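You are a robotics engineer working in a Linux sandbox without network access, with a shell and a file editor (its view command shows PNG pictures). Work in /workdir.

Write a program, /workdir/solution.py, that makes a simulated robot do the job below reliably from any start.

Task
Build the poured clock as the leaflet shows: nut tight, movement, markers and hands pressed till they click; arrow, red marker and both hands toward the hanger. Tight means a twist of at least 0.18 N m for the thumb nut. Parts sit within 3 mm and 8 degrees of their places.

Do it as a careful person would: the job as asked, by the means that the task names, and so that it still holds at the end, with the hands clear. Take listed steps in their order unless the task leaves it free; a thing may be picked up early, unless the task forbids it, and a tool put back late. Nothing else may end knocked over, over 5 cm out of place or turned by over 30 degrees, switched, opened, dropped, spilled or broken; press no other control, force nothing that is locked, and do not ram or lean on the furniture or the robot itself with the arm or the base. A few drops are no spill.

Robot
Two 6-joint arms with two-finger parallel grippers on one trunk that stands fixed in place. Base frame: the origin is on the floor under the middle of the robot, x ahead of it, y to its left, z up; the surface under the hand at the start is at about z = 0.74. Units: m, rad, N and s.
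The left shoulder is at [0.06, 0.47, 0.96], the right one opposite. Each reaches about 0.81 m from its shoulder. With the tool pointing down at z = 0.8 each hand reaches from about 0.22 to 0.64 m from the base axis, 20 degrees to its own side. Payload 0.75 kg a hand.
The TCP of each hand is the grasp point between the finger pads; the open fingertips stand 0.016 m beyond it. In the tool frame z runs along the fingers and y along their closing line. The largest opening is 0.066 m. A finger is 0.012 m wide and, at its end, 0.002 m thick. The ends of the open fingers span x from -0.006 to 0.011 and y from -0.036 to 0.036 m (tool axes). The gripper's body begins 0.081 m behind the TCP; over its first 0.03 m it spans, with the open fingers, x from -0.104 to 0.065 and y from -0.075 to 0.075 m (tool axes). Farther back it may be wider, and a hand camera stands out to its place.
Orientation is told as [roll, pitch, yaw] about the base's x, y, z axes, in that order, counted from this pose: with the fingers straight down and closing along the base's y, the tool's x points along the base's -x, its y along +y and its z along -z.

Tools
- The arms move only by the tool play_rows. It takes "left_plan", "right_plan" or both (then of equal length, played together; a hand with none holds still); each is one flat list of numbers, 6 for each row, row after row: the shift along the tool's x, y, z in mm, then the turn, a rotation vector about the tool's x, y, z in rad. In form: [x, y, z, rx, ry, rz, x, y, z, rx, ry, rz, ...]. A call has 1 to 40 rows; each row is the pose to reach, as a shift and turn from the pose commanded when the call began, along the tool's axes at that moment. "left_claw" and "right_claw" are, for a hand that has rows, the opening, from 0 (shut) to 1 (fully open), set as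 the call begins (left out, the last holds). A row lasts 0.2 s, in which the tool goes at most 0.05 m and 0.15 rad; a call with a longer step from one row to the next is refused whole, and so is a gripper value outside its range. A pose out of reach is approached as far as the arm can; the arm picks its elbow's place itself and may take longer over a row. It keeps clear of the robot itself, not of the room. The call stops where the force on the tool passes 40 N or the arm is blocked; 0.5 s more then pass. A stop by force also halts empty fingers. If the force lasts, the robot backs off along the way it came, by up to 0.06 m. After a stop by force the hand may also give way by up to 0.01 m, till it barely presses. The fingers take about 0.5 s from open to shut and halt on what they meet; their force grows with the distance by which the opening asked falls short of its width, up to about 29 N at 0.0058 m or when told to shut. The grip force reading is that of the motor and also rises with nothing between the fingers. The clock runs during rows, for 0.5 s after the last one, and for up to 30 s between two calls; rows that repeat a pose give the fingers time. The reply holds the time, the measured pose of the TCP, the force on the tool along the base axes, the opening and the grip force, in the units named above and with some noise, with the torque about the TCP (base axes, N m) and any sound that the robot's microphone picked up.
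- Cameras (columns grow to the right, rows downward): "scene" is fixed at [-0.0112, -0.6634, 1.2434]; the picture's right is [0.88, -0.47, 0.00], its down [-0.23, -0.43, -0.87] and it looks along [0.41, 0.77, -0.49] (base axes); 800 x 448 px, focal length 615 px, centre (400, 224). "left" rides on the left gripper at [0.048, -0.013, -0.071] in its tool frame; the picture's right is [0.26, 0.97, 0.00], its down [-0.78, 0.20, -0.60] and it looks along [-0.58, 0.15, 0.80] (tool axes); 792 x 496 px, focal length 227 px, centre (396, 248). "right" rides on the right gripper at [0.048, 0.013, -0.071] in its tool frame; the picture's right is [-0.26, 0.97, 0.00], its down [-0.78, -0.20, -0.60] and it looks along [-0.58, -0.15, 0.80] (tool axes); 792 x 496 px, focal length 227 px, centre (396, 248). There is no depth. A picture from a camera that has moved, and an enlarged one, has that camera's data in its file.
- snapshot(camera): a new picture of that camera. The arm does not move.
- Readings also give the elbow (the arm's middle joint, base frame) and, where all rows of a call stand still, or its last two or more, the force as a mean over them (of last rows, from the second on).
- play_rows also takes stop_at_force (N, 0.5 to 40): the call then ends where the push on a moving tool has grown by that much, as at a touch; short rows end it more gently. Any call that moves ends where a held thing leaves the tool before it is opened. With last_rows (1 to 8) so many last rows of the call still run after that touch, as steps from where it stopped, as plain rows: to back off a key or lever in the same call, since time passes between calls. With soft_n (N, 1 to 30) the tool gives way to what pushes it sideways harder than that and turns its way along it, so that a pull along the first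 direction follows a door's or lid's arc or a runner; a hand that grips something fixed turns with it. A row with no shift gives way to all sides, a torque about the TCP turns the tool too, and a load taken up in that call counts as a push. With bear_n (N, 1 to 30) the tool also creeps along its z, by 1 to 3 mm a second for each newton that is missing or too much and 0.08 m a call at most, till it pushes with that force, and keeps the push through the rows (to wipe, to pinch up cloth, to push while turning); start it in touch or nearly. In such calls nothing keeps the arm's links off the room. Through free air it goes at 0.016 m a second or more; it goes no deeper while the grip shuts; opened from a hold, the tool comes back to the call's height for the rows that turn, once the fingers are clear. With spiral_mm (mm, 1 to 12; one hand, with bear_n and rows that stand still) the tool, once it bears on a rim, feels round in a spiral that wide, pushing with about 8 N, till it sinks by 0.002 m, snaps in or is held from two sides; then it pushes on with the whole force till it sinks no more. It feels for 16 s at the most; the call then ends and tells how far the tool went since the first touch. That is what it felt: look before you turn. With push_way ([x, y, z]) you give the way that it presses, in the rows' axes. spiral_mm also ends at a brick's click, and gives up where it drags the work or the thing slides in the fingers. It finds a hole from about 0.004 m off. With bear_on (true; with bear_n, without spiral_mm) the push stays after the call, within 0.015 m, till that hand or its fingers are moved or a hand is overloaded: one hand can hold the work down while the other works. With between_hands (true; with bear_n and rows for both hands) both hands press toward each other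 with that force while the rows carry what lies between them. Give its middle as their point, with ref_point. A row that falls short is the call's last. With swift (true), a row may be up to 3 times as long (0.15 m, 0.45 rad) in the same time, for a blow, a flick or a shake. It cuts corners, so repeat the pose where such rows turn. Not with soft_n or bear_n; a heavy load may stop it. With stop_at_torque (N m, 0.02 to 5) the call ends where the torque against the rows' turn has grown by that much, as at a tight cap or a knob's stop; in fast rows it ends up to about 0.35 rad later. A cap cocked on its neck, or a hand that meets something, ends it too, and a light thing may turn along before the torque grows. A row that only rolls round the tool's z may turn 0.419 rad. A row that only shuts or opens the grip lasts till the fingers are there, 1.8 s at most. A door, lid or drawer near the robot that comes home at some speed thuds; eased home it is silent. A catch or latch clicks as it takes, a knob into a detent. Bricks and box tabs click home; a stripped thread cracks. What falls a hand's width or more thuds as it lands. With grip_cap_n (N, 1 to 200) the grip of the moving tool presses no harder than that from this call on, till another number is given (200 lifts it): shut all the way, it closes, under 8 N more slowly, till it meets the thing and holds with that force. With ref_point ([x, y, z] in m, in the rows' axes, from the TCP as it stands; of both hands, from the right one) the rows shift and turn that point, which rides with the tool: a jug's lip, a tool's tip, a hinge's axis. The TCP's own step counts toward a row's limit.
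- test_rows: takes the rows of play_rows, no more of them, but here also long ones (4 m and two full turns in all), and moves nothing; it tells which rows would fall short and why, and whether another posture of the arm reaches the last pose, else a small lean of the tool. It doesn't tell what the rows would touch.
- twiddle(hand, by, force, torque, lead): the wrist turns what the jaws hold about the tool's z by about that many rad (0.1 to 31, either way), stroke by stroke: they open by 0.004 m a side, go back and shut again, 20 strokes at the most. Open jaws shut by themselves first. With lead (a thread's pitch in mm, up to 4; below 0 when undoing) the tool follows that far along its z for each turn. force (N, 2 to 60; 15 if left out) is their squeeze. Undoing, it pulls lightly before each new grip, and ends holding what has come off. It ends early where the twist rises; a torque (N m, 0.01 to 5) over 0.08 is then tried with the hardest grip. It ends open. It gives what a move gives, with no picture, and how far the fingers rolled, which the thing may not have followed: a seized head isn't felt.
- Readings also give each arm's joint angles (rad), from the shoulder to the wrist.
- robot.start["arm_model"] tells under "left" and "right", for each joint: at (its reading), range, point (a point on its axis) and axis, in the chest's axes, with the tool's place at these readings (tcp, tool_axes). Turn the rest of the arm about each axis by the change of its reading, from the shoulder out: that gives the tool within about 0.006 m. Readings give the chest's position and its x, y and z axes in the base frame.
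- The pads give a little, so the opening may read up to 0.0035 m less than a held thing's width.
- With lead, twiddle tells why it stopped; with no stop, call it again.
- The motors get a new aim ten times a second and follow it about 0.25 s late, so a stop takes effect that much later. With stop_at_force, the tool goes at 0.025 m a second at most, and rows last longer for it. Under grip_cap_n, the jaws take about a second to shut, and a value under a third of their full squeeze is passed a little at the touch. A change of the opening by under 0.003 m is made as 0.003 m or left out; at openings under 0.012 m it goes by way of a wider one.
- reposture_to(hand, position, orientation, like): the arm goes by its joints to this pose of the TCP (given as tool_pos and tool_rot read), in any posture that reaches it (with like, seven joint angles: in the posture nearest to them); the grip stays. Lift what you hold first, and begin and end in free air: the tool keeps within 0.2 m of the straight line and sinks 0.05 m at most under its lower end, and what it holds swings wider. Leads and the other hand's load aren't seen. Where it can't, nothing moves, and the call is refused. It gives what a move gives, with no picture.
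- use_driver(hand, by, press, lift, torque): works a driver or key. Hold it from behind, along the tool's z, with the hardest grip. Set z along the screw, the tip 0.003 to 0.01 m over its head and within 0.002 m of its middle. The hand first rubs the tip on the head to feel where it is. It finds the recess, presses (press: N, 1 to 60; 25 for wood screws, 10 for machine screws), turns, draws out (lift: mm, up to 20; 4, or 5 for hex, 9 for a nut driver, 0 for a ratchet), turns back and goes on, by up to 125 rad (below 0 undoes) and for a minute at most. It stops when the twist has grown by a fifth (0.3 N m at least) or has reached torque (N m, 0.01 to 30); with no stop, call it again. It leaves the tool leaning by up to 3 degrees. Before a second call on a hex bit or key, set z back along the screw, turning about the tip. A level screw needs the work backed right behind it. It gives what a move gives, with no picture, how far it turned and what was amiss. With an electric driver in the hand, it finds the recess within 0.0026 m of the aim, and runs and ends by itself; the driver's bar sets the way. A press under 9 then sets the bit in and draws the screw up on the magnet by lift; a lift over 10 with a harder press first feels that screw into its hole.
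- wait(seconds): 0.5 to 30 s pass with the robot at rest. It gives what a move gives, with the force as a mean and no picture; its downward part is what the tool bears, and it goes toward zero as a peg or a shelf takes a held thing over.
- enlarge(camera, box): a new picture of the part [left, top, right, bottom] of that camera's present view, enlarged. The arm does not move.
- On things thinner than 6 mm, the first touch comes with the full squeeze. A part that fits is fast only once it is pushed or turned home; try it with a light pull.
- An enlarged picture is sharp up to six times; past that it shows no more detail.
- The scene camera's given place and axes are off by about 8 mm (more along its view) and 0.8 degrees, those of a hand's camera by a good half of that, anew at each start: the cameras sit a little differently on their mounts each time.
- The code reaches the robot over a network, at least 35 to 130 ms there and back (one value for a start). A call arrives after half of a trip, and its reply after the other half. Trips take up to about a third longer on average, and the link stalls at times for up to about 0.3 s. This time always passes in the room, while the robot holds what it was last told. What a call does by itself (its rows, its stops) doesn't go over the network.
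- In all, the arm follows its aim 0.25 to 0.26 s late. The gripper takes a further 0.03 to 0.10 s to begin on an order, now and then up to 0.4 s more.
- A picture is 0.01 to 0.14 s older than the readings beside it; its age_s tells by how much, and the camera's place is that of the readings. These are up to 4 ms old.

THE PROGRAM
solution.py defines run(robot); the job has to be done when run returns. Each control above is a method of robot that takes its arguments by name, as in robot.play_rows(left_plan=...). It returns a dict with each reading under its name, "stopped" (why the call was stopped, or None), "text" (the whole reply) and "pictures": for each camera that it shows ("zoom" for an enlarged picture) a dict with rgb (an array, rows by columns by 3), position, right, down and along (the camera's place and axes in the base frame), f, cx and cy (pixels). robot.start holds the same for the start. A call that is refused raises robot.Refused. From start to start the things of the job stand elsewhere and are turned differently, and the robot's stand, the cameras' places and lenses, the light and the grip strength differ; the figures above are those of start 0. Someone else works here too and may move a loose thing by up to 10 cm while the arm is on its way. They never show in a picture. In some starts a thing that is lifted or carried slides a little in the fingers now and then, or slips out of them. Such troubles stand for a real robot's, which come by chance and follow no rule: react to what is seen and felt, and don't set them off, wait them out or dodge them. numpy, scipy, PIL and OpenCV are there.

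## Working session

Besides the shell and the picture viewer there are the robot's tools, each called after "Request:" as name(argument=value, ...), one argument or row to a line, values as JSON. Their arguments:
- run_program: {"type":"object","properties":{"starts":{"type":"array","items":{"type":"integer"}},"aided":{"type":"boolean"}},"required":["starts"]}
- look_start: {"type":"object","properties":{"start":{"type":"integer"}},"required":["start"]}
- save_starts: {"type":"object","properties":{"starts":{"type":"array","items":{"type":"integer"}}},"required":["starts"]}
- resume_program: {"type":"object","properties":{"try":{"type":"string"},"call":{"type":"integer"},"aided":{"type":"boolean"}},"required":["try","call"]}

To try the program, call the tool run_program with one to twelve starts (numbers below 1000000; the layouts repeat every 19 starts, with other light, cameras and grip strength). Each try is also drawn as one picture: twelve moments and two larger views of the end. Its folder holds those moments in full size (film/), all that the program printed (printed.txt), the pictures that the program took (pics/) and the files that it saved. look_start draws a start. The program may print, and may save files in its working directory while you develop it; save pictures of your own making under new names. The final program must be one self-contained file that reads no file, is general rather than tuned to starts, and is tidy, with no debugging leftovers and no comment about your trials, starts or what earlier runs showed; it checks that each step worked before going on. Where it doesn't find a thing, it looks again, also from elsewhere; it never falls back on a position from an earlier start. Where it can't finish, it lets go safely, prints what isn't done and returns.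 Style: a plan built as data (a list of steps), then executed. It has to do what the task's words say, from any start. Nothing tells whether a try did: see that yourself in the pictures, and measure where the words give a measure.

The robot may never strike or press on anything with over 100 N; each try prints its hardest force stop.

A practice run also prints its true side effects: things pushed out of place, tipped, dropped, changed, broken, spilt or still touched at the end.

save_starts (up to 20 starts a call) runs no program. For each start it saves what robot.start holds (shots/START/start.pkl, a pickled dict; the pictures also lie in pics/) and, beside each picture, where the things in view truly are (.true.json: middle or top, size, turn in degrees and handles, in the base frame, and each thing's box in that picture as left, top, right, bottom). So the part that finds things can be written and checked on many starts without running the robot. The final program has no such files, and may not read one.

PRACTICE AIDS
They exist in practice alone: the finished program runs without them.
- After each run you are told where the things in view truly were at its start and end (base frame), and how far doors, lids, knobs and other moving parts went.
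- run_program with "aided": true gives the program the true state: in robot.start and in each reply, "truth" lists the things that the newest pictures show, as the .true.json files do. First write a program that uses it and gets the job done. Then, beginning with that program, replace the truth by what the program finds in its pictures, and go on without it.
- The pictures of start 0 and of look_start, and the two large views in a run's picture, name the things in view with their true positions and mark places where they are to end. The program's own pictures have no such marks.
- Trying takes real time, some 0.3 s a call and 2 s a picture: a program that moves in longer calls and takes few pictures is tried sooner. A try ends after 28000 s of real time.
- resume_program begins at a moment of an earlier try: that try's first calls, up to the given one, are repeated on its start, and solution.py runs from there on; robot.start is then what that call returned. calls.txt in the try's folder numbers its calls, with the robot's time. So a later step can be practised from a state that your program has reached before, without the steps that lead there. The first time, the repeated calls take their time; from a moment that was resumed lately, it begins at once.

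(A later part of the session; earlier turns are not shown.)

```bash
cd /workdir && cat src/f_cell.py
```

```text
# ---------------------------------------------------------------- the work cell

TRAVEL = 0.845
CARRY = 0.817
PADS = np.array([PAD_MIDDLE, 0, TIP])
TIPS = np.array([0, 0, TIP])


def hand_pose(point, angle, pitch=0.0, lean=0.0):
    """Tool pose with the middle of the pads' ends at a point.

    The camera looks toward angle; pitch swings the fingers that way and lean rolls them to its left."""
    rotation = turn_z(angle) @ turn([0, -pitch, 0]) @ turn([lean, 0, 0]) @ TOOL_DOWN
    return frame(rotation, np.asarray(point) - rotation @ PADS)


def upright(point, angle):
    """Tool pose with the fingers straight down and the wrist's axis through a point between their ends."""
    return frame(turn_z(angle) @ TOOL_DOWN, point + TIP * UP)


def looking(tool):
    """The way in which the hand's camera looks."""
    return bearing(-tool[:3, 0])


def outward(arm, point):
    return bearing(point - arm.shoulder)


def viewing_pose(arm, target, distance, twist=0.0, pitch=0.0):
    """A reachable tool pose from which the camera sees the target clear of the fingers."""
    for swing in sorted(np.arange(0, 70, 5) * DEG, key=lambda swing: abs(swing - pitch)):
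        rotation = turn_z(outward(arm, target)) @ turn([0, -swing, 0]) @ turn_z(twist) @ TOOL_DOWN
        pose = frame(rotation, target - rotation @ (arm.mount[:3, 3] + distance * np.array([-0.16, 0, 0.99])))
        if arm.posture(pose) is not None:
            return pose
    raise Trouble(f"the {arm.side} arm cannot look there")


def travel(arm, *goals, height=TRAVEL, **options):
    """Goes to the first goal over everything on the table, then on through the others."""
    def lifted(pose):
        return raised(pose, max(0.0, height - apply(pose, TIPS)[2]))

    here, there = arm.tool, goals[0]
    near = length((there - here)[:2, 3]) < 0.015 and length(gap(here, there)[3:]) < 0.3
    route = [] if near else [lifted(pose) for pose in (here, there) if lifted(pose)[2, 3] > pose[2, 3] + 1 * MM]
    arm.move(*route, *goals, **options)


class Load:
    """A thing in an arm's fingers, and where it was taken from."""

    def __init__(self, arm, name, shape, origin):
        self.arm, self.name, self.shape, self.origin = arm, name, shaded(shape), origin
        self.held = self.taken = inverse(arm.tool) @ origin
        self.width = arm.opening

    @property
    def pose(self):
        return self.arm.tool @ self.held

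    @property
    def point(self):
        return self.held[:3, 3]

    def tool_for(self, place):
        return place @ inverse(self.held)

    def height_over(self, place):
        return (self.pose[:3, 3] - place[:3, 3]) @ place[:3, 2]

    def refit(self, view):
        """Measures anew how the thing sits in the fingers."""
        camera = inverse(self.arm.mount)
        start, expected = camera @ self.held, camera @ self.taken
        firm, slid = belief([2, 1, 1.5, 1, 2, 4], camera[:3, :3]), belief([4, 1, 4, 2, 12, 10], camera[:3, :3])
        best = None
        for prior, shift in ((firm, 0), (firm, 2.5), (firm, -2.5), (slid, 0), (slid, 2), (slid, -2), (slid, 5), (slid, -5)):
            seen = fit_outline(view, self.shape, shifted(start, [0, shift * MM, 0]), expected, prior, 2 * MM)
            if best is None or seen.quality > best.quality + 0.08:
                best = seen
            if best.quality > 0.75:
                break
        if best.quality < 0.45 or self.arm.opening < self.width - 3 * MM:
            raise Trouble(f"the {self.name} does not sit right in the fingers")
        self.held = best.in_hand
        return best


class Cell:
    """The robot, and what is known about the things on its table."""

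    def __init__(self, robot):
        self.robot = robot
        self.left, self.right = self.arms = [Arm(robot, side, self.link) for side in ("left", "right")]
        self.snaps = self.pops = self.fast = 0
        self.pattern = self.load = None
        self.dial = self.case = self.stand = self.work = self.tray_edge = None
        self.parts, self.spots, self.filled = [], [], []
        self.setbacks, self.last_seen, self.tried, self.turns, self.doubts = 0, None, [], [], []

    def link(self, name, **arguments):
        try:
            reply = getattr(self.robot, name)(**arguments)
        except self.robot.Refused as refusal:
            raise Trouble(f"{name} was refused: {refusal}") from None
        for arm in self.arms:
            if arm.side + "_tool_pos" in reply:
                arm.take_reading(reply)
        heard = str(reply.get("heard"))
        self.snaps += heard.count("snap") + heard.count("click")
        self.pops += heard.count("pop")
        return reply

    @property
    def clicked(self):
        """Whether one more part is fast than before this step; a pop means that one has come loose again."""
        return self.snaps - self.pops > self.fast

    def confirm_click(self, name):
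        if not self.clicked:
            raise Trouble(f"the {name} does not click home")
        self.fast = self.snaps = self.snaps - self.pops
        self.pops = 0

    def choose(self, name, grasps, cost):
        """The cheapest way to take a thing; those that were tried in this step count as dearer."""
        best = min(grasps, key=lambda grasp: cost(grasp) + 1.5 * self.tried.count(grasp))
        if cost(best) == np.inf:
            raise Trouble(f"the {name} is out of reach")
        self.tried.append(best)
        return best

    def park(self, arm):
        place = np.array([0.33, arm.shoulder[1] * 0.9, 0.95])
        if length(apply(arm.tool, TIPS) - place) > 0.03:
            travel(arm, hand_pose(place, outward(arm, place)))

    def use(self, arm):
        """Takes the other arm out of this one's way."""
        self.park(self.left if arm is self.right else self.right)
        return arm

    def search(self, arm, name, spots, height, places, fit, size):
        """Looks from above at one spot after another till the thing is found and fitted."""
        for x, y in spots if self.last_seen is None else [self.last_seen[:2, 3], *spots]:
            spot = np.array([x, y, height])
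            travel(arm, viewing_pose(arm, spot, 0.31))
            for place in places(arm.look(), spot, 0.25)[:2]:
                for twist, pitch in ((0, 0), (1.2, 0), (0, 0.5)):
                    try:
                        travel(arm, viewing_pose(arm, place, 0.17 + 1.4 * size, twist, pitch))
                    except Trouble:
                        continue
                    view = arm.look(place, size + 0.03)
                    nearer = places(view, place, size + 0.08)
                    if not len(nearer):
                        break
                    place = nearer[0]
                    seen = fit(view, place)
                    if seen:
                        return seen
        raise Trouble(f"the {name} is not to be found")

    def let_go(self, arm, opening, rise=0.035):
        arm.grip(opening)
        self.load = None
        arm.move(raised(arm.tool, rise), pace=0.02)

    def put_down(self, place):
        load = self.load
        travel(load.arm, load.tool_for(raised(place, 15 * MM)), height=CARRY + max(0.0, apply(load.arm.tool, TIPS)[2] - load.pose[2, 3]))
        load.arm.move(load.tool_for(place), pace=0.005, free=False)
        self.let_go(load.arm, load.width + 14 * MM)

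    def recover(self):
        """Puts back what is held, or notes where it was lost, and lifts both hands clear."""
        if self.load and self.load.arm.opening < self.load.width - 3 * MM:
            self.last_seen = self.load.pose
        elif self.load:
            try:
                self.last_seen = self.load.origin
                self.put_down(self.load.origin)
            except Trouble as trouble:
                print(f"the {self.load.name} could not be put back: {trouble}")
        self.load = None
        for arm in self.arms:
            low = TRAVEL - apply(arm.tool, TIPS)[2]
            if low > 0.005:
                self.let_go(arm, max(arm.opening + 10 * MM, 0.03), low)


def approach(arm, guess, grasp_for, hovers, opening, locate, height=TRAVEL):
    """Comes down over a thing by stages and looks at each whether it is where it was last seen; gives its pose."""
    for _ in range(4):
        for hover in hovers:
            travel(arm, raised(grasp_for(guess), hover), height=height, opening=opening)
            before, guess = guess, locate(guess)
            if length(gap(before, guess)[:2]) > 6 * MM or abs(gap(before, guess)[5]) > 8 * DEG:
                break
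        else:
            arm.settle(raised(grasp_for(guess), hover), PADS, 3 * MM, 5 * MM)
            return guess
    raise Trouble("the thing does not stay in its place")


def take(arm, grasp, width, squeeze=FULL_GRIP):
    """Goes down onto a grasp and shuts the fingers; checks that they hold something of that width."""
    arm.move(raised(grasp, 1 * MM), pace=0.012)
    arm.settle(grasp, PADS, 1.5 * MM, 1.2 * MM)
    arm.push(PADS, 0)
    arm.grip(0, grip_cap_n=squeeze)
    if not -3.5 * MM < arm.opening - width < 1.5 * MM:
        arm.grip(width + 12 * MM)
        raise Trouble("the fingers missed what they were to take")


def feel_in(load, seat, mouth, aside):
    """Lowers the load onto a pin whose tip is that high over the seat; lifts it off again unless it sinks in."""
    arm, goal = load.arm, load.tool_for(shifted(seat, mouth * UP + aside))
    arm.line_up(goal, load.point, 3 * MM, 0.5 * MM)
    arm.lower(goal, load.point, 4 * MM)
    if load.height_over(seat) > mouth - 2.8 * MM and length(arm.miss(goal, load.point)[:2]) < 2 * MM:
        arm.push(load.point, 4, 8, toward=goal)
    if load.height_over(seat) < mouth - 2 * MM:
        return True
    arm.lower(goal, load.point, -6 * MM)
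    return False


def set_in(cell, look, mouths, forces):
    """Feels the load down over each step of its pin, ever farther from where it seems to be; look gives the seat's pose.

    Given forces, it is pressed as well, and lifted off again if it jams."""
    load, arm = cell.load, cell.load.arm
    for attempt in range(16):
        seat, aside = look(), 0.4 * MM * np.sqrt(max(attempt - 2, 0)) * way(2.4 * attempt)
        if all(feel_in(load, seat, mouth, aside) for mouth in mouths):
            if not forces:
                return arm.push(load.point, 0)
            press(cell, arm, load.point, *forces)
            if cell.clicked or load.height_over(seat) < mouths[-1] - 3 * MM:
                return
            arm.lower(load.tool_for(raised(seat, mouths[0])), load.point, -6 * MM)
        if cell.clicked:
            return
    raise Trouble(f"the {load.name} does not find its seat")


def press(cell, arm, point, *forces):
    """Presses with a point of the tool, harder and harder, till something clicks."""
    snaps = cell.snaps
    for force in forces:
        if cell.snaps == snaps and not cell.clicked:
            arm.push(point, 0.3 * force, 0.65 * force, force, force, 0.5 * force, 0)


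def press_on(cell, arm, top, opening, *forces):
    """Presses on a top with the fingertips, turned as they are."""
    corner = PADS + [np.clip(-0.04 * arm.tool[2, 0], -5 * MM, 5 * MM), 0, 0]
    goal = shifted(arm.tool, top - apply(arm.tool, corner))
    cell.turns.append(("press", arm.side, looking(arm.tool)))
    arm.move(raised(goal, 7 * MM), pace=0.012, opening=opening)
    arm.line_up(goal, corner, 4 * MM, 1.2 * MM)
    arm.lower(goal, corner, 4 * MM)
    press(cell, arm, corner, *forces)
    arm.move(raised(arm.tool, 0.03), pace=0.02)
```

```bash
cd /workdir && cat src/h_parts.py
```

```text
# ---------------------------------------------------------------- finding and taking the small parts

LEAFLET = 0.62
CENTRE = np.zeros(3)
ANGLES = np.arange(-110, 111, 10) * DEG
PITCHES = np.arange(0, 49, 4) * DEG
# A hand's hub has eight flats, at these angles from its blade; held anywhere else, it rolls in the fingers.
FLATS = np.arange(-157.5, 180, 45) * DEG


def survey(cell, spot, sought):
    """Looks down on a spot and notes the loose parts that lie round it, on the table or on the dial."""
    for arm in (cell.right, cell.left):
        try:
            pose = viewing_pose(arm, spot, 0.3, -0.6 * outward(arm, spot))
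            break
        except Trouble:
            continue
    else:
        return
    travel(cell.use(arm), pose, opening=arm.FULL_OPENING)
    view, middle = arm.look(spot, 0.14), cell.dial[:3, 3]
    fallen = sought if cell.setbacks and not sought.pointed else None
    found = [(kind, pose) for kind, pose in parts_in(view, KINDS, spot, 0.2, fallen) if not hides(cell.dial, view, pose[:3, 3])]
    if length(spot[:2] - middle[:2]) < 0.2 and cell.setbacks:
        found += [(kind, pose) for kind, pose in parts_in(view, KINDS, middle, 0.11, fallen) if loose_on_dial(cell, pose)]
    for kind, pose in found:
        forget(cell, pose)
        cell.parts.append((kind, pose))


def loose_on_dial(cell, pose):
    place = apply(inverse(cell.dial), pose[:3, 3])
    mounts = np.array([CENTRE, *cell.filled])
    return length(place[:2]) < DIAL_RADIUS and length(mounts[:, :2] - place[:2]).min() > 6 * MM


def hides(dial, view, point):
    """Whether a point on the table is behind the dial, so that what is seen there stands on the dial."""
    return length(view.on_plane(view.project(point), dial[2, 3]) - dial[:3, 3]) < DIAL_RADIUS


def forget(cell, pose):
    cell.parts = [(kind, other) for kind, other in cell.parts if length((other - pose)[:2, 3]) > 14 * MM]


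def is_real(cell, kind, pose):
    """Tells a part near the leaflet from a printed one by a look from another side."""
    if pose[0, 3] < LEAFLET - 0.06:
        return True
    arm = cell.use(cell.right)
    try:
        travel(arm, viewing_pose(arm, pose[:3, 3], 0.25, 0.0, 50 * DEG))
    except Trouble:
        return False
    view = arm.look(pose[:3, 3], 0.05)
    return bool(kind.fit_fallen(view, apply(pose, kind.height / 2 * UP)) if tilt(pose) else kind.fit(view, pose, 5 * MM))


def find_part(cell, kind):
    """The pose of a loose part of that kind; if none is known, one spot after another is searched."""
    for _ in range(len(cell.spots) + 1):
        known = [pose for other, pose in cell.parts if other is kind]
        for pose in sorted(known, key=lambda pose: length((pose - cell.dial)[:2, 3]) - tilt(pose)):
            if is_real(cell, kind, pose):
                return pose
            forget(cell, pose)
        cell.spots.append(cell.spots.pop(0))
        survey(cell, cell.spots[-1], kind)
    raise Trouble(f"no {kind.name} is to be found")


def strain(arm, point, angle, pitch):
    """How awkward it is for the arm to work at a point with the fingers so."""
    tool = hand_pose(point, angle, pitch)
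    wrist = tool[:3, 3] - 0.2 * tool[:3, 2] - arm.shoulder
    reach = max(length(wrist), length(wrist + 0.08 * UP))
    overhang = 0.104 * np.cos(pitch) - 0.097 * np.sin(pitch)
    if reach > 0.588 or abs(wrap(angle)) > 110 * DEG or overhang > max(LEAFLET - point[0], 0.065):
        return np.inf
    slope = np.arcsin(wrist[2] / length(wrist)) - np.arccos(length(wrist) / 0.606)
    bend = np.arccos((np.cos(slope) * way(bearing(wrist)) + np.sin(slope) * UP) @ tool[:3, 2])
    return (max(reach - 0.555, 0) / 0.02 + (max(0.55 - bend, 0) / 0.12) ** 2 + near_trunk(shifted(tool, [-0.025, 0, 0])) / 0.015
            + (wrap(angle - bearing(wrist)) / 1.5) ** 2 * (0.3 + 2 * abs(np.sin(pitch))))


def retry_cost(cell, deed, arm, angle):
    """Ways of turning the fingers that were tried for a deed in this step count as dearer."""
    return sum(2 * np.cos(angle - other) ** 8 for *who, other in cell.turns if who == [deed, arm.side])


def crowding(cell, kind, point, angle):
    """How much other loose parts stand in the way of the fingers that open round a part."""
    cost = 0.0
    for other, pose in cell.parts:
        along, across = np.abs(turn_z(-angle) @ (pose[:3, 3] - point))[:2]
        room = np.hypot(max(along - 8 * MM, 0), max(abs(across - kind.radius - 6 * MM) - 6 * MM, 0)) - other.radius
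        cost += np.clip(1 - room / (2 * MM), 0, 2.5) ** 2 * (np.hypot(along, across) > 10 * MM)
    return cost


class Hold:
    """The easiest way for an arm to take a part from one pose to another with its fingers at a given pitch."""

    def __init__(self, cell, arm, pitch, kind, start, end, view):
        def at_start(angle):
            point = start[:3, 3]
            return strain(arm, point, angle, pitch) + retry_cost(cell, "pick", arm, angle) + crowding(cell, kind, point, angle)

        def at_end(angle):
            blind = 0.0 if view is None else max(abs(wrap(angle - view)) - 75 * DEG, 0) / (35 * DEG)
            return strain(arm, end[:3, 3], angle, pitch) + blind ** 2

        def over_blade(angle):
            return kind.pointed * 3.0 * (np.cos(angle - heading(start)) < 0.7)

        self.arm, self.pitch, self.kind = arm, pitch, kind
        if kind.pointed:
            swing = wrap(heading(end) - heading(start))
            self.first = min(heading(start) + FLATS, key=lambda a: at_start(a) + at_end(a + swing) + over_blade(a))
            self.last = self.first + swing
        else:
            self.last = min(ANGLES, key=at_end)
            self.first = min(ANGLES, key=lambda a: at_start(a) + 0.3 * abs(a - self.last))
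        self.twist = self.first - heading(start) if kind.pointed else 0.0
        self.cost = at_start(self.first) + at_end(self.last) + over_blade(self.first) + (pitch / (22 * DEG)) ** 2

    def turned(self, pose, angle):
        """A round part counts as pointing the way the fingers do."""
        return pose if self.kind.pointed else pose @ frame(turn_z(angle - heading(pose)))

    def at(self, place):
        return self.turned(place, self.last)

    def grasp(self, pose):
        height = self.kind.grip + 3 * MM * abs(np.sin(self.pitch))
        return hand_pose(pose[:3, 3] + height * UP, heading(pose) + self.twist, self.pitch)


def plan_hold(cell, arms, kind, start, end, view=None):
    """The easiest hold of all; view is the way in which the camera had best look at the end."""
    return min((Hold(cell, arm, pitch, kind, start, end, view) for arm in arms for pitch in PITCHES), key=lambda hold: hold.cost)


def pick(cell, hold, guess):
    arm, kind = cell.use(hold.arm), hold.kind

    def locate(guess):
        view = arm.look(guess[:3, 3], 0.04)
        starts = [raised(guess, lift * MM) for lift in (0, -5, 5)]
        for seen in filter(None, (kind.fit(view, start, 4 * MM) for start in starts)):
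            return hold.turned(level_at(seen.pose), hold.first)
        for _, pose in (part for start in starts for part in parts_in(view, [kind], start[:3, 3], 0.03)):
            return hold.turned(pose, hold.first)
        cell.doubts.append(guess)
        raise Trouble(f"the {kind.name} is no longer where it was")

    forget(cell, guess)
    cell.last_seen = guess
    cell.turns.append(("pick", arm.side, hold.first))
    pose = approach(arm, hold.turned(guess, hold.first), hold.grasp, [0.022], 2 * kind.radius + 11 * MM, locate, CARRY)
    forget(cell, pose)
    take(arm, hold.grasp(pose), 2 * kind.radius, squeeze=kind.squeeze)
    cell.load = Load(arm, kind.name, kind.shape, pose)
    cell.load.taken[1, 3] = 0


def resting_place(cell):
    """A clear place on the dial's face that both arms reach."""
    return shifted(cell.dial, -0.042 * way(outward(cell.right, cell.dial[:3, 3])))


def tip_onto_dial(cell, kind, release):
    """Turns the held part as a tool pose has it, lowers it till it touches the dial and lets go."""
    place = release @ cell.load.held
    cell.last_seen = raised(place, cell.dial[2, 3] - apply(place, kind.hull.corners)[:, 2].min())
    cell.put_down(cell.last_seen)


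def turn_up(cell, kind, pose):
    """Takes a part across its axis, swings it up and lets it drop onto its foot; tells whether the arms can do so."""
    middle, stop, swing = apply(pose, kind.height / 2 * UP), resting_place(cell)[:3, 3], min(tilt(pose), 56 * DEG)

    def grasp_for(pose):
        return hand_pose(apply(pose, kind.height / 2 * UP), first, pitch) @ frame(place=2.5 * MM * UP)

    def locate(guess):
        seen = fit_placed(arm.look(guess[:3, 3], 0.04), [kind.hull], guess, [3, 3, 2, 1, 1, 2], 3 * MM)
        return seen.pose if seen.quality > 0.6 else guess

    options = []
    for arm, sense, pitch, last in itertools.product(cell.arms, (1, -1), np.arange(-24, 41, 4) * DEG, ANGLES):
        first, end = bearing(sense * pose[:3, 2]), pitch + sense * swing
        if -25 * DEG < end < 41 * DEG:
            cost = strain(arm, middle, first, pitch) + strain(arm, stop, last, end) + 2 * (pitch ** 2 + end ** 2)
            options.append((cost + retry_cost(cell, "swing", arm, first), arm, first, pitch, hand_pose(stop, last, end)))
    cost, arm, first, pitch, release = min(options, key=lambda option: option[0])
    if cost > 6:
        return False
    cell.turns.append(("swing", arm.side, first))
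    pose = approach(cell.use(arm), pose, grasp_for, [0.022], 2 * kind.radius + 12 * MM, locate)
    take(arm, grasp_for(pose), 2 * kind.radius)
    cell.load = Load(arm, kind.name, kind.shape, pose)
    tip_onto_dial(cell, kind, release)
    return True


def turn_over(cell, kind, ring):
    """Lifts a ring off the spindle, stands it on its edge on the dial and lays it down on its other face."""
    stop = resting_place(cell)
    pairs = [[Hold(cell, arm, pitch * DEG, kind, pose, pose, None) for pitch, pose in zip(pitches, (ring, stop))]
             for arm in cell.arms for pitches in ((-40, 45), (45, -40))]
    start, end = min(pairs, key=lambda pair: pair[0].cost + pair[1].cost)
    pick(cell, start, ring)
    start.arm.move(raised(start.arm.tool, SPINDLE_TOP), pace=0.004, free=False)
    cell.load.origin = start.at(stop)
    tip_onto_dial(cell, kind, hand_pose(stop[:3, 3], end.last, end.pitch))
    turn_up(cell, kind, cell.last_seen @ frame(TOOL_DOWN, kind.height * UP))


def push_over(cell, arm, kind, pose):
    """Pushes a part that lies on its side over onto its foot, or one that lies aslant off what it leans on."""
    middle, axis = apply(pose, kind.height / 2 * UP), pose[:3, 2]
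    push = way(bearing(axis if axis[2] > 0.4 else -axis))
    if kind in RINGS and axis[2] <= 0.4:
        clear = way(bearing(middle - cell.dial[:3, 3])) - way(outward(arm, middle))
        push *= np.copysign(1, push @ clear) * cell.choose(kind.name, [1, -1], lambda sense: -sense / 2)
    corners = apply(pose, kind.hull.corners)
    behind, top = ((middle - corners) @ push).max() + 10 * MM, corners[:, 2].max() - max(0.3 * kind.radius, 3.5 * MM)
    start = shifted(arm.tool, [*(middle - behind * push)[:2], top] - apply(arm.tool, PADS))
    arm.move(raised(start, 0.02), start, pace=0.01, opening=0)
    arm.settle(start, PADS, 2 * MM, 1 * MM)
    arm.move(shifted(start, (behind + 4 * MM) * push), pace=0.003, free=False)
    arm.move(raised(arm.tool, 0.03), pace=0.02)
    cell.last_seen = level(middle + kind.radius * push)


def stand_up(cell, kind, pose):
    """Looks closely at a part that does not stand on its foot, from another side if need be, and sets it right."""
    def effort(arm, angle, pitch):
        return strain(arm, middle, angle, pitch) + (pitch / (15 * DEG)) ** 2 + retry_cost(cell, "look", arm, angle)

    middle, cell.last_seen = apply(pose, kind.height / 2 * UP), None
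    forget(cell, pose)
    for _ in range(3):
        arm, angle, pitch = min(itertools.product(cell.arms, ANGLES, PITCHES), key=lambda option: effort(*option))
        if effort(arm, angle, pitch) == np.inf:
            raise Trouble(f"the {kind.name} is out of reach")
        cell.turns.append(("look", arm.side, angle))
        travel(cell.use(arm), hand_pose(middle + 0.04 * UP, angle, pitch), opening=0.05)
        view = arm.look(middle, 0.04)
        for place in [*kind.places(Plan(view, middle, 0.035, 1.25 * MM), 0.5)[:2], middle]:
            seen = kind.fit_fallen(view, place, 0.0 if kind in RINGS else 0.08)
            if seen:
                cell.last_seen, cell.doubts = seen.pose, []
                if tilt(seen.pose) > 6 * DEG and (kind in RINGS or not turn_up(cell, kind, seen.pose)):
                    push_over(cell, arm, kind, seen.pose)
                return
    cell.doubts = []


def find_standing(cell, kind):
    """The pose of a loose part that stands on its foot; the search begins where the last one was lost.

    A part that seemed to stand when seen from afar, but not from near, counts as aslant."""
    for _ in range(4):
        if cell.last_seen is not None:
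            spot = np.array([*cell.last_seen[:2, 3], TRAY])
            cell.spots = [other for other in cell.spots if length(other - spot) > 0.03] + [spot]
            survey(cell, spot, kind)
        pose = find_part(cell, kind)
        if kind.pointed or not tilt(pose) and all(length((pose - doubt)[:2, 3]) > 6 * MM for doubt in cell.doubts):
            return pose
        stand_up(cell, kind, pose)
    raise Trouble(f"the {kind.name} has fallen over")


def has_strayed(cell):
    return length((cell.work - cell.dial)[:2, 3]) > 0.035


def see_clock(cell, view):
    """Finds the mounted dial in a picture; a clock that has been shifted far is set back before the work goes on."""
    see_dial(cell, view)
    if has_strayed(cell) and not cell.setbacks:
        raise Trouble("the clock has been shifted")


def fetch(cell, kind, place, hover, view=None):
    """Brings a part over a place on the dial; if neither arm reaches both ends, it changes hands on the dial's face."""
    start, end = find_standing(cell, kind), cell.dial @ frame(place=place)
    hold = plan_hold(cell, cell.arms, kind, start, end, view)
    if hold.cost > 6:
        stop = resting_place(cell)
        first, second = plan_hold(cell, [cell.right], kind, start, stop), plan_hold(cell, cell.arms, kind, stop, end, view)
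        if first.cost + second.cost + 2 < hold.cost:
            pick(cell, first, start)
            cell.put_down(first.at(stop))
            hold, start = second, stop
    if hold.cost == np.inf:
        forget(cell, start)
        raise Trouble(f"the {kind.name} is out of reach")
    pick(cell, hold, start)

    def look():
        """One picture tells how the part sits in the fingers and where its place is."""
        for _ in range(3):
            above = raised(hold.at(cell.dial @ frame(place=place)), hover)
            if length((cell.load.pose - above)[:3, 3]) > 10 * MM:
                travel(hold.arm, cell.load.tool_for(above), height=CARRY)
            view = hold.arm.look(apply(hold.arm.tool, [0.015, 0, TIP]), 0.045)
            cell.load.refit(view)
            see_clock(cell, view)
            seat = hold.at(cell.dial @ frame(place=place))
            if length((cell.load.pose - seat)[:2, 3]) < 10 * MM:
                return seat
        raise Trouble("the clock does not stay in its place")
    return look


# ---------------------------------------------------------------- the spindle's parts and the markers

SPINDLE_TOP = 29.5 * MM
NUT_FLATS = 23 * MM


def come_over(cell, place):
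    """Brings a hand over a place on the dial, as upright as can be, and looks at it."""
    def effort(arm, angle, pitch):
        change = min(length(apply(arm.tool, PADS) - point) / 0.15, 1) + 0.3 * abs(wrap(angle - looking(arm.tool)))
        return strain(arm, point, angle, pitch) + (pitch / (12 * DEG)) ** 2 + retry_cost(cell, "press", arm, angle) + change

    for _ in range(3):
        point = apply(cell.dial, place)
        arm, angle, pitch = min(itertools.product(cell.arms, ANGLES, PITCHES), key=lambda option: effort(*option))
        travel(cell.use(arm), hand_pose([*point[:2], CARRY], angle, pitch), height=CARRY, opening=0.035)
        view = arm.look(point, 0.055)
        see_clock(cell, view)
        if length(apply(cell.dial, place) - point) < 10 * MM:
            return view
    raise Trouble("the clock does not stay in its place")


def spot_part(cell, view, kind, place, lifts):
    """Where a part is that sits at a place on the dial, or about so much (mm) higher; None if it is not there."""
    seats = [cell.dial @ frame(place=place + lift * MM * UP) for lift in lifts]
    fits = [fit_placed(view, shaded(kind.shape), seat, [0.8, 0.8, 3, 1, 1, 4], 2 * MM) for seat in seats]
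    seen = max(fits, key=lambda fit: fit.quality)
    return seen.pose if seen.quality > 0.5 and kind.colour_fits(seen) else None


def restore_clock(cell):
    """Finds the clock again, and drags it back by its spindle if it has been shifted."""
    look_at_dial(cell)
    if has_strayed(cell):
        arm = come_over(cell, CENTRE).arm
        grasp = shifted(arm.tool, apply(cell.dial, (SPINDLE_TOP - 5 * MM) * UP) - apply(arm.tool, PADS))
        take(arm, grasp, 3.5 * MM)
        arm.move(shifted(grasp, (cell.work - cell.dial)[:3, 3] * [1, 1, 0]), pace=0.008, free=False)
        cell.let_go(arm, 0.03)
        cell.dial = level([*cell.work[:2, 3], cell.dial[2, 3]], heading(cell.dial))
        look_at_dial(cell)


def is_mounted(cell, kind, place, lifts):
    """After some trouble, tells whether the part got to its place all the same."""
    if not cell.setbacks:
        return False
    restore_clock(cell)
    return spot_part(cell, come_over(cell, place), kind, place, lifts) is not None


def slip_on(cell, kind, rest):
    """Lets a ring down the spindle till it rests about that high over the dial; a nut that falls lower is upside down."""
    place, lifts = rest * UP, [lift for lift in (-7, 0, 3, 7, 11, 15) if rest + lift * MM >= 0]
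    if not is_mounted(cell, kind, place, lifts):
        look = fetch(cell, kind, CENTRE, SPINDLE_TOP + 10 * MM)
        load, arm = cell.load, cell.load.arm
        for _ in range(5):
            seat = look()
            goal = load.tool_for(raised(seat, SPINDLE_TOP))
            arm.line_up(goal, load.point, 4 * MM, 0.6 * MM)
            arm.lower(goal, load.point, 3 * MM)
            arm.move(load.tool_for(raised(seat, max(rest - 7 * MM, 1 * MM))), pace=0.004, free=False)
            if load.height_over(seat) < max(rest + 4 * MM, 12 * MM):
                break
            arm.move(raised(arm.tool, SPINDLE_TOP + 6 * MM - load.height_over(seat)), pace=0.01)
        else:
            raise Trouble(f"the {kind.name} does not go down the spindle")
        cell.let_go(arm, load.width + 14 * MM)
    for _ in range(3):
        view = come_over(cell, place)
        ring = spot_part(cell, view, kind, place, lifts)
        if ring is None:
            raise Trouble(f"the {kind.name} is not on the spindle")
        height = ring[2, 3] - cell.dial[2, 3]
        if height < rest - 4 * MM:
            turn_over(cell, kind, level_at(ring))
            raise Trouble(f"the {kind.name} had to be turned over")
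        if height < rest + 2.5 * MM:
            return
        press_on(cell, view.arm, ring[:3, 3] + kind.height * UP, 16 * MM, 6)
    raise Trouble(f"the {kind.name} hangs on the spindle")


def look_at_nut(cell, arm, height):
    """Where the nut is on the spindle, given about how high it stands over the dial."""
    view = arm.look(cell.dial[:3, 3], 0.055)
    see_clock(cell, view)
    nut = spot_part(cell, view, NUT, height * UP, (0, 3, -3))
    if nut is None:
        raise Trouble("the nut is not on the spindle")
    return nut[:3, 3]


def press_movement_back(cell, height):
    """Presses a movement that has come loose home again, through the nut that stands about so high over the dial."""
    arm = come_over(cell, CENTRE).arm
    press_on(cell, arm, look_at_nut(cell, arm, height) + NUT.height * UP, 15 * MM, 22, 30, 38)


def tighten_nut(cell):
    """Screws the nut down in long strokes of the wrist, pressing on it so that the case holds still."""
    arm, wound = cell.use(cell.left), 2.75

    def over(nut, height=2.5 * MM):
        pose = upright(nut + height * UP, outward(arm, nut))
        joints = arm.posture(pose)
        if joints is None:
            raise Trouble("the nut is out of reach")
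        return pose @ frame(turn_z(joints[5] - wound))

    if cell.setbacks:
        restore_clock(cell)
    if cell.snaps - cell.pops < cell.fast:
        press_movement_back(cell, 11.5 * MM)
    travel(cell.use(arm), over(cell.dial[:3, 3], 0.04), opening=0.042)
    nut = look_at_nut(cell, arm, 9 * MM)
    arm.move(over(nut, 3.5 * MM), pace=0.012, opening=0.036)
    friction = []
    for _ in range(14):
        height = nut[2] - cell.dial[2, 3]
        near_seat = height < 5.6 * MM
        arm.settle(over(nut), TIPS, 1.3 * MM, 1.3 * MM)
        arm.grip(0, grip_cap_n=FULL_GRIP)
        if not -1.5 * MM < arm.opening - NUT_FLATS < 4 * MM:
            raise Trouble("the fingers missed the nut")
        arm.push(TIPS, 14)
        if not arm.roll(2 * wound, 0.25 if near_seat else 0.41, stop_at_torque=0.15):
            friction += [] if near_seat else [arm.twist]
        elif near_seat and arm.joints[5] > -1.9 and nip_up(arm, np.median(friction or [0.15])):
            arm.push(TIPS, 0)
            return cell.let_go(arm, 0.036)
        if arm.opening < NUT_FLATS - 1.5 * MM:
            raise Trouble("the nut slides out of the fingers")
        arm.push(TIPS, 0, opening=0.036)
        arm.roll(arm.joints[5] - wound)
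        nut = look_at_nut(cell, arm, max(height - 1 * MM, 4 * MM))
    raise Trouble("the nut does not get tight")


def nip_up(arm, friction):
    """Turns the seated nut in small steps till the twist, less the wrist's friction, is well over what is asked."""
    arm.push(TIPS, 15)
    twists, narrowest = [0.0], arm.opening
    for _ in range(9):
        if arm.opening < NUT_FLATS - 1.5 * MM:
            return False
        arm.roll(0.1)
        twists.append(arm.twist - friction)
        narrowest = min(narrowest, arm.opening)
        slipping = arm.opening > narrowest + 0.7 * MM and max(twists) > 0.25
        if np.mean(twists[-2:]) > 0.29 or twists[-1] > 0.33 or slipping:
            return True
    return np.mean(twists[-4:]) > 0.22


def press_in(cell, kind, place, mouths, hover, view=None):
    """Sets a part on its pin or shaft, lets go and presses on it till it clicks."""
    if not cell.clicked and not is_mounted(cell, kind, place, (0, 3)):
        set_in(cell, fetch(cell, kind, place, hover, view), mouths, (20, 28) if kind.pointed else ())
        cell.let_go(cell.load.arm, cell.load.width + 14 * MM, 0.03)
    for attempt in range(4):
        if cell.clicked:
            break
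        if cell.pops and attempt % 2 and not kind.pointed:
            press_movement_back(cell, 4 * MM)
            continue
        view = come_over(cell, place)
        part = spot_part(cell, view, kind, place, (0, 3))
        if part is None:
            cell.last_seen = cell.dial @ frame(place=place)
            raise Trouble(f"the {kind.name} is not in its place")
        press_on(cell, view.arm, part[:3, 3] + (kind.height + 1 * MM) * UP, 9 * MM if kind is HOUR_HAND else 3 * MM, 22, 30, 38)


def press_marker(cell, kind, hour):
    pin = PINS[hour % 12]
    press_in(cell, kind, pin, [6 * MM], 13 * MM, heading(cell.dial) + bearing(pin))
    cell.confirm_click(kind.name)
    cell.filled.append(pin)


def way_to_twelve(cell, kind, place):
    """The angle by which a hand on the spindle would have to turn to point to twelve."""
    for twist, pitch in ((0, 0), (0, 0.5), (1.4, 0.3), (-1.4, 0.3)):
        view = look_at_dial(cell, twist, pitch)
        hand, clearness = kind.aimed(view, cell.dial @ frame(place=place))
        if clearness > 2.8:
            return wrap(heading(cell.dial) - heading(hand))
    raise Trouble(f"the {kind.name} is not to be seen on the spindle")


def press_hand(cell, kind, seat, *mouths):
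    """Presses a hand on and checks where it points; if that is not twelve, it is turned by its hub and pressed on again."""
    press_in(cell, kind, seat * UP, mouths, SPINDLE_TOP + 8 * MM - seat)
    amiss = way_to_twelve(cell, kind, seat * UP)
    if abs(amiss) < (4.5 + 0.35 * cell.setbacks) * DEG:
        return cell.confirm_click(kind.name)
    arm, hub, spare = cell.left, apply(cell.dial, seat * UP), np.copysign(0.2, amiss)
    angle = min(heading(cell.dial) - amiss + FLATS, key=lambda angle: abs(wrap(angle + amiss / 2 - outward(arm, hub))))
    grasp = upright(hub + 3.5 * MM * UP, angle)
    travel(arm, raised(grasp, 0.025), opening=2 * kind.radius + 14 * MM)
    take(arm, grasp, 2 * kind.radius)
    arm.push(TIPS, 8)
    arm.roll(-amiss - spare, 0.3)
    arm.roll(spare)
    arm.push(TIPS, 0)
    press(cell, arm, TIPS, 20, 28)
    raise Trouble(f"the {kind.name} had to be turned")
```

```bash
cd /workdir && cat src/z_plan.py && cat dev/harness.py && grep -v 'out of reach\|survey' runs/063_start105/log.txt | cut -c1-200 | head -90
```

```text
# ---------------------------------------------------------------- the plan

PLAN = [
    ("find the cameras on the hands", find_cameras),
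    ("study the dial", study_dial),
    ("set the case ready", place_case),
    ("press the movement into the case", insert_movement),
    ("lay the dial on the case", mount_dial),
    ("bring the arms into line", align_arms),
    ("slip on the washer", slip_on, WASHER, 0.0),
    ("slip on the thumb nut", slip_on, NUT, 11.5 * MM),
    ("tighten the thumb nut", tighten_nut),
    ("press on the red marker", press_marker, RED_MARKER, 12),
    *[(f"press on the brass marker at {hour}", press_marker, BRASS_MARKER, hour) for hour in (9, 6, 3)],
    *[(f"press on the white marker at {hour}", press_marker, WHITE_MARKER, hour) for hour in (10, 8, 11, 7, 1, 5, 2, 4)],
    ("press on the hour hand", press_hand, HOUR_HAND, 14.5 * MM, 15 * MM, 9 * MM),
    ("press on the minute hand", press_hand, MINUTE_HAND, 23.6 * MM, 6 * MM),
]
TRIES = 10
# A fit to a useless picture can also fail in its arithmetic.
MISHAPS = (Trouble, ValueError, IndexError, cv2.error)


def carry_out(cell, name, action, *arguments):
    cell.last_seen, cell.tried, cell.turns, cell.doubts = None, [], [], []
    for attempt in range(TRIES):
        try:
            cell.setbacks = attempt
            action(cell, *arguments)
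            return True
        except MISHAPS as trouble:
            print(f"{name}: {trouble}")
        try:
            cell.recover()
        except MISHAPS as trouble:
            print(f"{name}: {trouble}")
    return False


def run(robot):
    cell = Cell(robot)
    for number, step in enumerate(PLAN):
        if not carry_out(cell, *step):
            print("Not done:", "; ".join(name for name, *_ in PLAN[number:]))
            break
    else:
        print("The clock is built.")
    for arm in cell.arms:
        carry_out(cell, "take the hands away", Cell.park, arm)

# ======================= development harness =======================
import pickle, time, os, traceback, types, glob
np.set_printoptions(precision=4, suppress=True, linewidth=170)
CALLS = [0]
LOG = []
LAST = {}
LIMIT = [1100]
_link = Cell.link
def _dev_link(self, name, **a):
    r = _link(self, name, **a); CALLS[0] += 1
    if 'left_force' in r or 'right_force' in r: LAST['reply'] = r
    if 'clock' in r: LAST['clock'] = r['clock']
    if 'truth' in r and r['truth']: LAST['truth'] = r['truth']
    LAST['cell'] = self
    if LAST.get('clock', 0) > LIMIT[0]: print('TIME LIMIT'); raise _Stop
    if r.get('heard') or r.get('stopped'): say('   !!', name, r.get('heard'), r.get('stopped'))
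    if 'out of reach' in r['text']: say('   !!', [l for l in r['text'].split('\n') if 'out of reach' in l])
    LOG.append((CALLS[0], name, a, {k: v for k, v in r.items() if k != 'pictures'}))
    return r
Cell.link = _dev_link
_print = print
_LOGF = [None]
def say(*a):
    if _LOGF[0] is None: _LOGF[0] = open('log.txt', 'w')
    _print('[%d %.0fs]' % (CALLS[0], LAST.get('clock', 0)), *a, flush=True, file=_LOGF[0])
def print(*a):
    say('>>>>', *a); _print('[%d]' % CALLS[0], ' '.join(map(str, a))[:130], flush=True)
def mm(v): return np.round(np.asarray(v) / MM, 1)
def pg(a, b):
    d = gap(a, b); return '%s mm %s deg' % (mm(d[:3]), np.round(d[3:] / DEG, 1))
def pp(p): return '%s h%.1f t%.1f' % (mm(p[:3, 3]), heading(p) / DEG, tilt(p) / DEG)
def truth(name): return [(t['centre'], t['yaw'], t['tilt'], t['foot_top_z'], t['size']) for t in LAST.get('truth', []) if name in t['name']]
class _P(pickle.Pickler):
    def persistent_id(s, o):
        if o is s.robot: return 'robot'
        if isinstance(o, types.MethodType): return 'link'
        if isinstance(o, cv2.SIFT): return 'sift'
        if isinstance(o, type) and globals().get(o.__name__) is o and o.__module__ == Cell.__module__: return 'g:' + o.__name__
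        if isinstance(o, Kind): return 'k:' + o.name
class _U(pickle.Unpickler):
    def persistent_load(s, i):
        if i == 'robot': return s.robot
        if i == 'link': return None
        if i == 'sift': return cv2.SIFT_create(1500)
        if i[:2] == 'k:': return next(k for k in KINDS if k.name == i[2:])
        return globals()[i[2:]]
def checkpoint(cell, name):
    with open('ck_%04d.pkl' % CALLS[0], 'wb') as f:
        p = _P(f); p.robot = cell.robot; p.dump((cell, CALLS[0], name))
def restore(robot, run, call, now=None):
    with open(glob.glob('/workdir/runs/%s*/ck_%04d.pkl' % (run, call))[0], 'rb') as f:
        u = _U(f); u.robot = robot; cell, CALLS[0], name = u.load()
    for arm in cell.arms:
        arm.link = cell.link
        if arm.side + '_tool_pos' in robot.start: arm.take_reading(robot.start)
    if now: CALLS[0] = now
    if now:
        for arm in cell.arms: arm.command = None
    LAST['name'] = name; cell.setbacks = 0
    if not hasattr(cell, 'work'): cell.work = None if cell.tray_edge is None else level([WORK, max(cell.tray_edge + 0.105, -0.02), TABLE], 25 * DEG)
    return cell
def brief(r, side='left'):
    keep = [l for l in r['text'].split('\n') if not l.startswith(('left_', 'right_', 'chest', 'clock', 'left joints', 'right joints', 'truth'))]
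    return 'F%s T%s w%.1f g%.0f %s' % (r[side + '_force'], r[side + '_ft_torque'], r[side + '_width'] / MM, r[side + '_gripper_force'], ' | '.join(keep)[:400])
def overlay(view, items, name=None):
    im = view.rgb.copy()
    for shape, local in items:
        P, N, _ = marks_of(view, shape, local, ())
        for u in view.pixels(apply(local, P)): cv2.circle(im, (int(u[0] * 8), int(u[1] * 8)), 7, (255, 0, 255), -1, cv2.LINE_AA, 3)
    cv2.imwrite('ov_%04d%s.jpg' % (CALLS[0], name or ''), im[..., ::-1])
_real_run = run
def run(robot):
    t = time.time()
    try: experiment(robot)
    except Exception: say(traceback.format_exc()); _print(traceback.format_exc()[-400:])
    pickle.dump(LOG, open('log.pkl', 'wb')); pickle.dump(FOLLOW, open('follow.pkl', 'wb')); print('end; sim %.0f real %.0f s' % (LAST.get('clock', 0), time.time() - t))
FOLLOW = []
_follow = Arm.follow
def _dev_follow(self, path, opening=None, free=True, pause=0):
    if self.command is None: self.anchor()
    q0, w0 = self.joints.copy(), self.wander.copy()
    r = _follow(self, path, opening, free, pause)
    if self.command is None: return r
    c = self.chain.solve(self.command, self.joints)[0]
    FOLLOW.append(dict(call=CALLS[0], side=self.side, free=free, q0=q0, path=np.array(path), q=self.joints.copy(), c=c, sag=self.sag(self.joints), lever=self.rates_at(self.joints, [0, 0, -0.2])[2], w0=w0, pause=pause))
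    return r
Arm.follow = _dev_follow

def after(owner, name):
    def deco(f):
        orig = globals()[name] if owner is None else getattr(owner, name)
        def g(*a, **k):
            r = orig(*a, **k); f(r, *a, **k); return r
        if owner is None: globals()[name] = g
        else: setattr(owner, name, g)
    return deco
def near_truth(pose, key=''):
    T = [t for t in LAST.get('truth', []) if key in t['name']]
    if not T: return ''
    t = min(T, key=lambda t: length(np.array(t['centre'][:2]) - pose[:2, 3]))
    return '| true %s %s h%.0f t%.0f z%s' % (t['name'], t['centre'][:2], wrap((t['yaw'] + 90) * DEG) / DEG, t['tilt'], t['foot_top_z'])
def F(arm):
    r = LAST['reply']; return 'F%s w%.1f' % (r[arm.side + '_force'], arm.opening / MM)
def rel(what, arm):
    load = LAST['cell'].load; seat = LAST.get('seat')
    if load and seat is not None: say('      %-8s' % what, mm(load.pose[:3, 3] - seat[:3, 3]), 'tilt %.1f h%.1f' % (tilt(load.pose) / DEG, wrap(heading(load.pose) - heading(seat)) / DEG), F(arm))
_feel = feel_in
def feel_in(load, seat, *a):
    LAST['seat'] = seat; r = _feel(load, seat, *a); say('    PECK', load.name, r); return r
after(Arm, 'line_up')(lambda r, arm, *a: rel('lined', arm))
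after(Arm, 'lower')(lambda r, arm, g, p, b: rel('lower %.0f' % (b / MM), arm))
after(Arm, 'push')(lambda r, arm, p, *f, **k: rel('push %.0f' % max(f), arm))
_refit = Load.refit
def _dev_refit(self, view):
    before = self.held
    try: s = _refit(self, view)
    except Trouble: overlay(view, [(self.shape, inverse(self.arm.mount) @ self.held)], 'bad'); raise
    say('    refit', pg(before, self.held), 'q%.2f n%d' % (s.quality, s.count)); overlay(view, [(self.shape, s.local)]); return s
Load.refit = _dev_refit
_find = Pattern.find
def _dev_find(self, view, guess, *a):
    s = _find(self, view, guess, *a); say('    dial', s and '%s | %s n%d' % (pp(s.pose), pg(guess, s.pose), s.count)); return s
Pattern.find = _dev_find
after(None, 'approach')(lambda r, arm, guess, *a: say('   located', pp(r), 'moved', mm(r[:3, 3] - guess[:3, 3]), near_truth(r)))
_take = take
def take(arm, grasp, *a, **k):
    try: _take(arm, grasp, *a, **k)
    finally: say('   take', pg(grasp, arm.tool), F(arm))
after(None, 'plan_hold')(lambda h, *a: say('   hold', h.arm.side, 'pitch %.0f first %.0f last %.0f cost %.1f' % (h.pitch / DEG, h.first / DEG, h.last / DEG, h.cost)))
after(None, 'survey')(lambda r, cell, spot, *a: say('   survey', spot, ' '.join('%s(%d,%d,%d%s)' % (k.name[:2], *mm(p[:3, 3]), ' t%d' % (tilt(p) / DEG) if tilt(p) else '') for k, p in cell.parts)))
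after(None, 'look_at_nut')(lambda r, cell, *a: say('   nut', mm(r - cell.dial[:3, 3]), 'twist', cell.left.twist))
after(None, 'nip_up')(lambda r, arm, f: say('   nip', r, 'friction', f, 'twists', [l[3]['left_ft_torque'][2] for l in LOG[-10:] if 'left_ft_torque' in l[3]]))
after(None, 'tray_edge')(lambda r, cell: say('   edge', r))
after(None, 'dial_lies_right')(lambda r, cell: say('   checked dial', r, pg(raised(cell.case, FACE), cell.dial), truth('dial'), truth('case')))
after(None, 'find_mount')(lambda r, v, n: say('   mount', pg(n, r[0]), 'q%.2f' % r[1]))
after(None, 'calibrate')(lambda r, cell, arm, *a: say('   errors', arm.side, np.round(arm.errors[:9] * 1e3, 1)))
after(None, 'fit_case')(lambda s, v, p: say('   fit_case', s and '%s q%.2f n%d' % (pp(s.pose), s.quality, s.count), s and near_truth(s.pose, 'case')))
after(None, 'fit_movement')(lambda s, v, p: say('   fit_movement', s and '%s q%.2f n%d' % (pp(s.pose), s.quality, s.count), s and near_truth(s.pose, 'movem')))
after(None, 'fit_dial')(lambda s, v, p: say('   fit_dial', s and '%s q%.2f n%d' % (pp(s.pose), s.quality, s.count), s and near_truth(s.pose, 'dial')))
after(Cell, 'recover')(lambda r, cell: say('   recovered'))
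_carry = carry_out
STOP = [None]
class _Stop(Exception): pass
def carry_out(cell, name, *a):
    names = [s[0] for s in PLAN]
    if name in names:
        k = names.index(name)
        if CALLS[0]: checkpoint(cell, k)
        if STOP[0] is not None and k >= STOP[0]: raise _Stop
        say('==== STEP', k, name); LAST['seat'] = None
    return _carry(cell, name, *a)
def go_on(cell, first, stop=None):
    STOP[0] = stop
    try:
        for step in PLAN[first:]:
            if not carry_out(cell, *step): say('FAILED'); break
        for arm in cell.arms: cell.park(arm)
    except _Stop: pass
def resume(robot, run, call, stop=None):
    cell = restore(robot, run, call); go_on(cell, LAST['name'], stop)
def full(robot, stop=None):
    STOP[0] = stop
    try: _real_run(robot)
    except _Stop: pass


def dump(tag, view, **k):
    d = dict(jpg=cv2.imencode('.jpg', view.rgb, [cv2.IMWRITE_JPEG_QUALITY, 96])[1], focal=view.focal, centre=view.centre, opening=view.opening, mount=view.arm.mount, tool=view.tool, **k)
    pickle.dump(d, open('dump_%s_%04d.pkl' % (tag, CALLS[0]), 'wb'))
_spot = spot_part
def spot_part(cell, view, kind, place, lifts=(0,)):
    r = _spot(cell, view, kind, place, lifts); seat = cell.dial @ frame(place=place)
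    q = max(fit_placed(view, shaded(kind.shape), raised(seat, l * MM), [0.8, 0.8, 3, 1, 1, 4], 2 * MM).quality for l in lifts)
    say('   spot', kind.name, None if r is None else pg(seat, r), 'q%.2f' % q, near_truth(seat, kind.name.split()[-1]))
    if kind is not NUT or r is None: dump('spot', view, dial=cell.dial, kind=kind.name, place=place)
    return r
_refit2 = Load.refit
def _dump_refit(self, view):
    if self.name != 'movement': dump('refit', view, held=self.held, taken=self.taken, kind=self.name, dial=LAST['cell'].dial)
    return _refit2(self, view)
Load.refit = _dump_refit
_press_on = press_on
def press_on(cell, arm, top, opening, *forces):
    say('    PRESS ON', arm.side, 'pitch %.0f' % (np.arccos(-arm.tool[2, 2]) / DEG), mm(top)); LAST['top'] = top
    _press_on(cell, arm, top, opening, *forces); LAST['top'] = None
def _rel2(what, arm, point):
    if LAST.get('top') is not None: say('      %-8s' % what, mm(apply(arm.tool, point) - LAST['top']), F(arm))
after(Arm, 'lower')(lambda r, arm, g, p, b: _rel2('lower', arm, p))
after(Arm, 'push')(lambda r, arm, p, *f, **k: _rel2('push %.0f' % max(f), arm, p))
after(Cell, 'choose')(lambda r, cell, name, *a: say('   chose', name, r))
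after(None, 'carry_dial')(lambda r, cell, *a, **k: say('      dial to seat', pg(raised(cell.case, FACE), cell.dial)))

DROPS = {}
_move = Arm.move
def _dev_move(self, *goals, **k):
    cell = LAST.get('cell'); load = cell and cell.load
    if load and load.arm is self and DROPS.get(load.name) and length((goals[-1] - self.tool)[:2, 3]) > 0.08:
        path = self.path_through(goals, k.get('pace', 0.04)); share = DROPS[load.name].pop(0)
        start = self.tool; far = np.array([length((self.tool_at(q) - start)[:2, 3]) for q in path])
        n = max(int(np.searchsorted(far, share * far[-1])), 1)
        self.follow(path[:n]); say('   INJECTED DROP', load.name, share, pp(load.pose))
        self.follow(path[n:n + 2] or path[-1:], opening=load.width + 0.012); self.grip(0)
        raise Trouble('injected drop')
    return _move(self, *goals, **k)
Arm.move = _dev_move
after(None, 'turn_up')(lambda r, cell, kind, pose: say('   TURNED UP', r, kind.name, pp(pose), 'lean %.0f' % (bearing(pose[:3, 2]) / DEG)))
after(None, 'push_over')(lambda r, cell, arm, kind, pose: say('   PUSHED OVER', kind.name, pp(pose)))
after(Kind, 'fit_fallen')(lambda s, kind, view, m, *a: (s or a) and say('   fallen' if not a else '   NEAR', kind.name, s and '%s lean %.0f q%.2f' % (pp(s.pose), bearing(s.pose[:3, 2]) / DEG, s.quality), near_truth(level(m), kind.name.split()[-1])))
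after(Cell, 'put_down')(lambda r, cell, place: say('   put down', pp(place)))
_tuck = tuck_in
def tuck_in(cell, corner):
    LAST['seat'] = raised(cell.case, CASE_FLOOR); r = _tuck(cell, corner); say('    TUCK', corner, r); return r
after(Arm, 'move')(lambda r, arm, *a, **k: k.get('pace') == 0.0025 and (LAST.update(seat=raised(LAST['cell'].case, CASE_FLOOR)), rel('tucked', arm)))
_aimed = Kind.aimed
def _dev_aimed(self, view, pose, *a):
    r = _aimed(self, view, pose, *a); LAST['clear'] = r[1]; cell = LAST['cell']
    if cell.load: say('   AIM', self.name, 'turned %.1f clear %.1f' % (heading(inverse(pose) @ r[0]) / DEG, r[1]))
    return r
Kind.aimed = _dev_aimed
after(None, 'way_to_twelve')(lambda r, cell, kind, p: say('   HAND', kind.name, 'amiss %.1f clear %.1f' % (r / DEG, LAST['clear'])))

TWIST = {}
_pick = pick
def pick(cell, hold, guess):
    _pick(cell, hold, guess); load = cell.load
    if TWIST.get(load.name):
        t = frame(turn_z(TWIST[load.name].pop(0) * DEG)); load.held, load.taken = load.held @ t, load.taken @ t

LEAN = []
_set_in = set_in
def set_in(cell, look, *mouth):
    if not LEAN or cell.setbacks or 'marker' not in cell.load.name: return _set_in(cell, look, *mouth)
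    off, angle = LEAN.pop(0); seat = look(); load = cell.load; arm = load.arm
    goal = load.tool_for(shifted(seat, mouth * UP + off * MM * way(angle * DEG)))
    arm.line_up(goal, load.point, 3 * MM, 0.5 * MM); arm.lower(goal, load.point, 1 * MM); say('   INJECTED LEAN', off, angle)

def which(robot, options):
    """(run, call) among the options whose logged reply is most like robot.start"""
    def cost(o):
        log = pickle.load(open('/workdir/runs/%s/log.pkl' % o[0], 'rb')); r = [l for l in log if l[0] <= o[1] and 'clock' in l[3]][-1][3]
        return sum(np.abs(np.array(r[k]) - robot.start[k]).sum() for k in ('left_joint angles', 'right_joint angles') if k in r and k in robot.start) + 0.01 * abs(r['clock'] - robot.start['clock'])
    return min(options, key=cost)
[122 0s] ==== STEP 7 slip on the thumb nut
[126 183s]    hold right pitch 36 first 20 last 20 cost 4.2
[129 186s]    located [ 725.4 -237.4  737.9] h20.0 t0.0 moved [ 5.   2.6 -7.1] 
[135 192s]    take [ 1.9 -0.1  3.7] mm [ 0.3 -0.4  0.3] deg F[-7.1, -2.8, 0.3] w38.0
[135 192s] >>>> slip on the thumb nut: the fingers missed what they were to take
[137 195s]    recovered
[140 202s]     dial [333.  -21.  770.9] h27.6 t0.4 | [ 0.6 -0.6 -1.4] mm [ 0.1 -0.4  1.3] deg n461
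[143 208s]     dial [332.5 -20.7 772. ] h26.3 t0.0 | [-0.5  0.3  1.2] mm [-0.1  0.4 -1.3] deg n299
[143 208s]    spot thumb nut None q0.25 
[147 216s]    hold right pitch 36 first 10 last 20 cost 6.5
[147 216s]    hold right pitch 36 first 30 last 100 cost 6.6
[147 216s]    hold right pitch 0 first 70 last 60 cost 0.1
[149 219s]    located [ 727.9 -236.2  737.3] h10.0 t0.0 moved [ 0.   2.2 -0.5] 
[155 225s]    take [-0.9 -1.1 -2.5] mm [ 0.3  0.5 -0.2] deg F[2.1, 0.2, 0.1] w24.8
[157 228s]     refit [-0.4 -0.1 -0.6] mm [ 0.1  0.2 -0.3] deg q0.78 n78
[157 228s]     dial [332.6 -19.5 773. ] h26.4 t0.3 | [0.1 1.2 1. ] mm [ 0.3 -0.   0. ] deg n280
[166 239s]     dial [333.3 -22.6 771.8] h26.0 t0.0 | [ 0.7 -3.1 -1.2] mm [-0.3 -0.  -0.3] deg n283
[166 239s]    spot thumb nut [-0.3  0.7  0.4] mm [-0.4  0.1  0.6] deg q0.83 
[166 239s] >>>> end; sim 239 real 88 s
```

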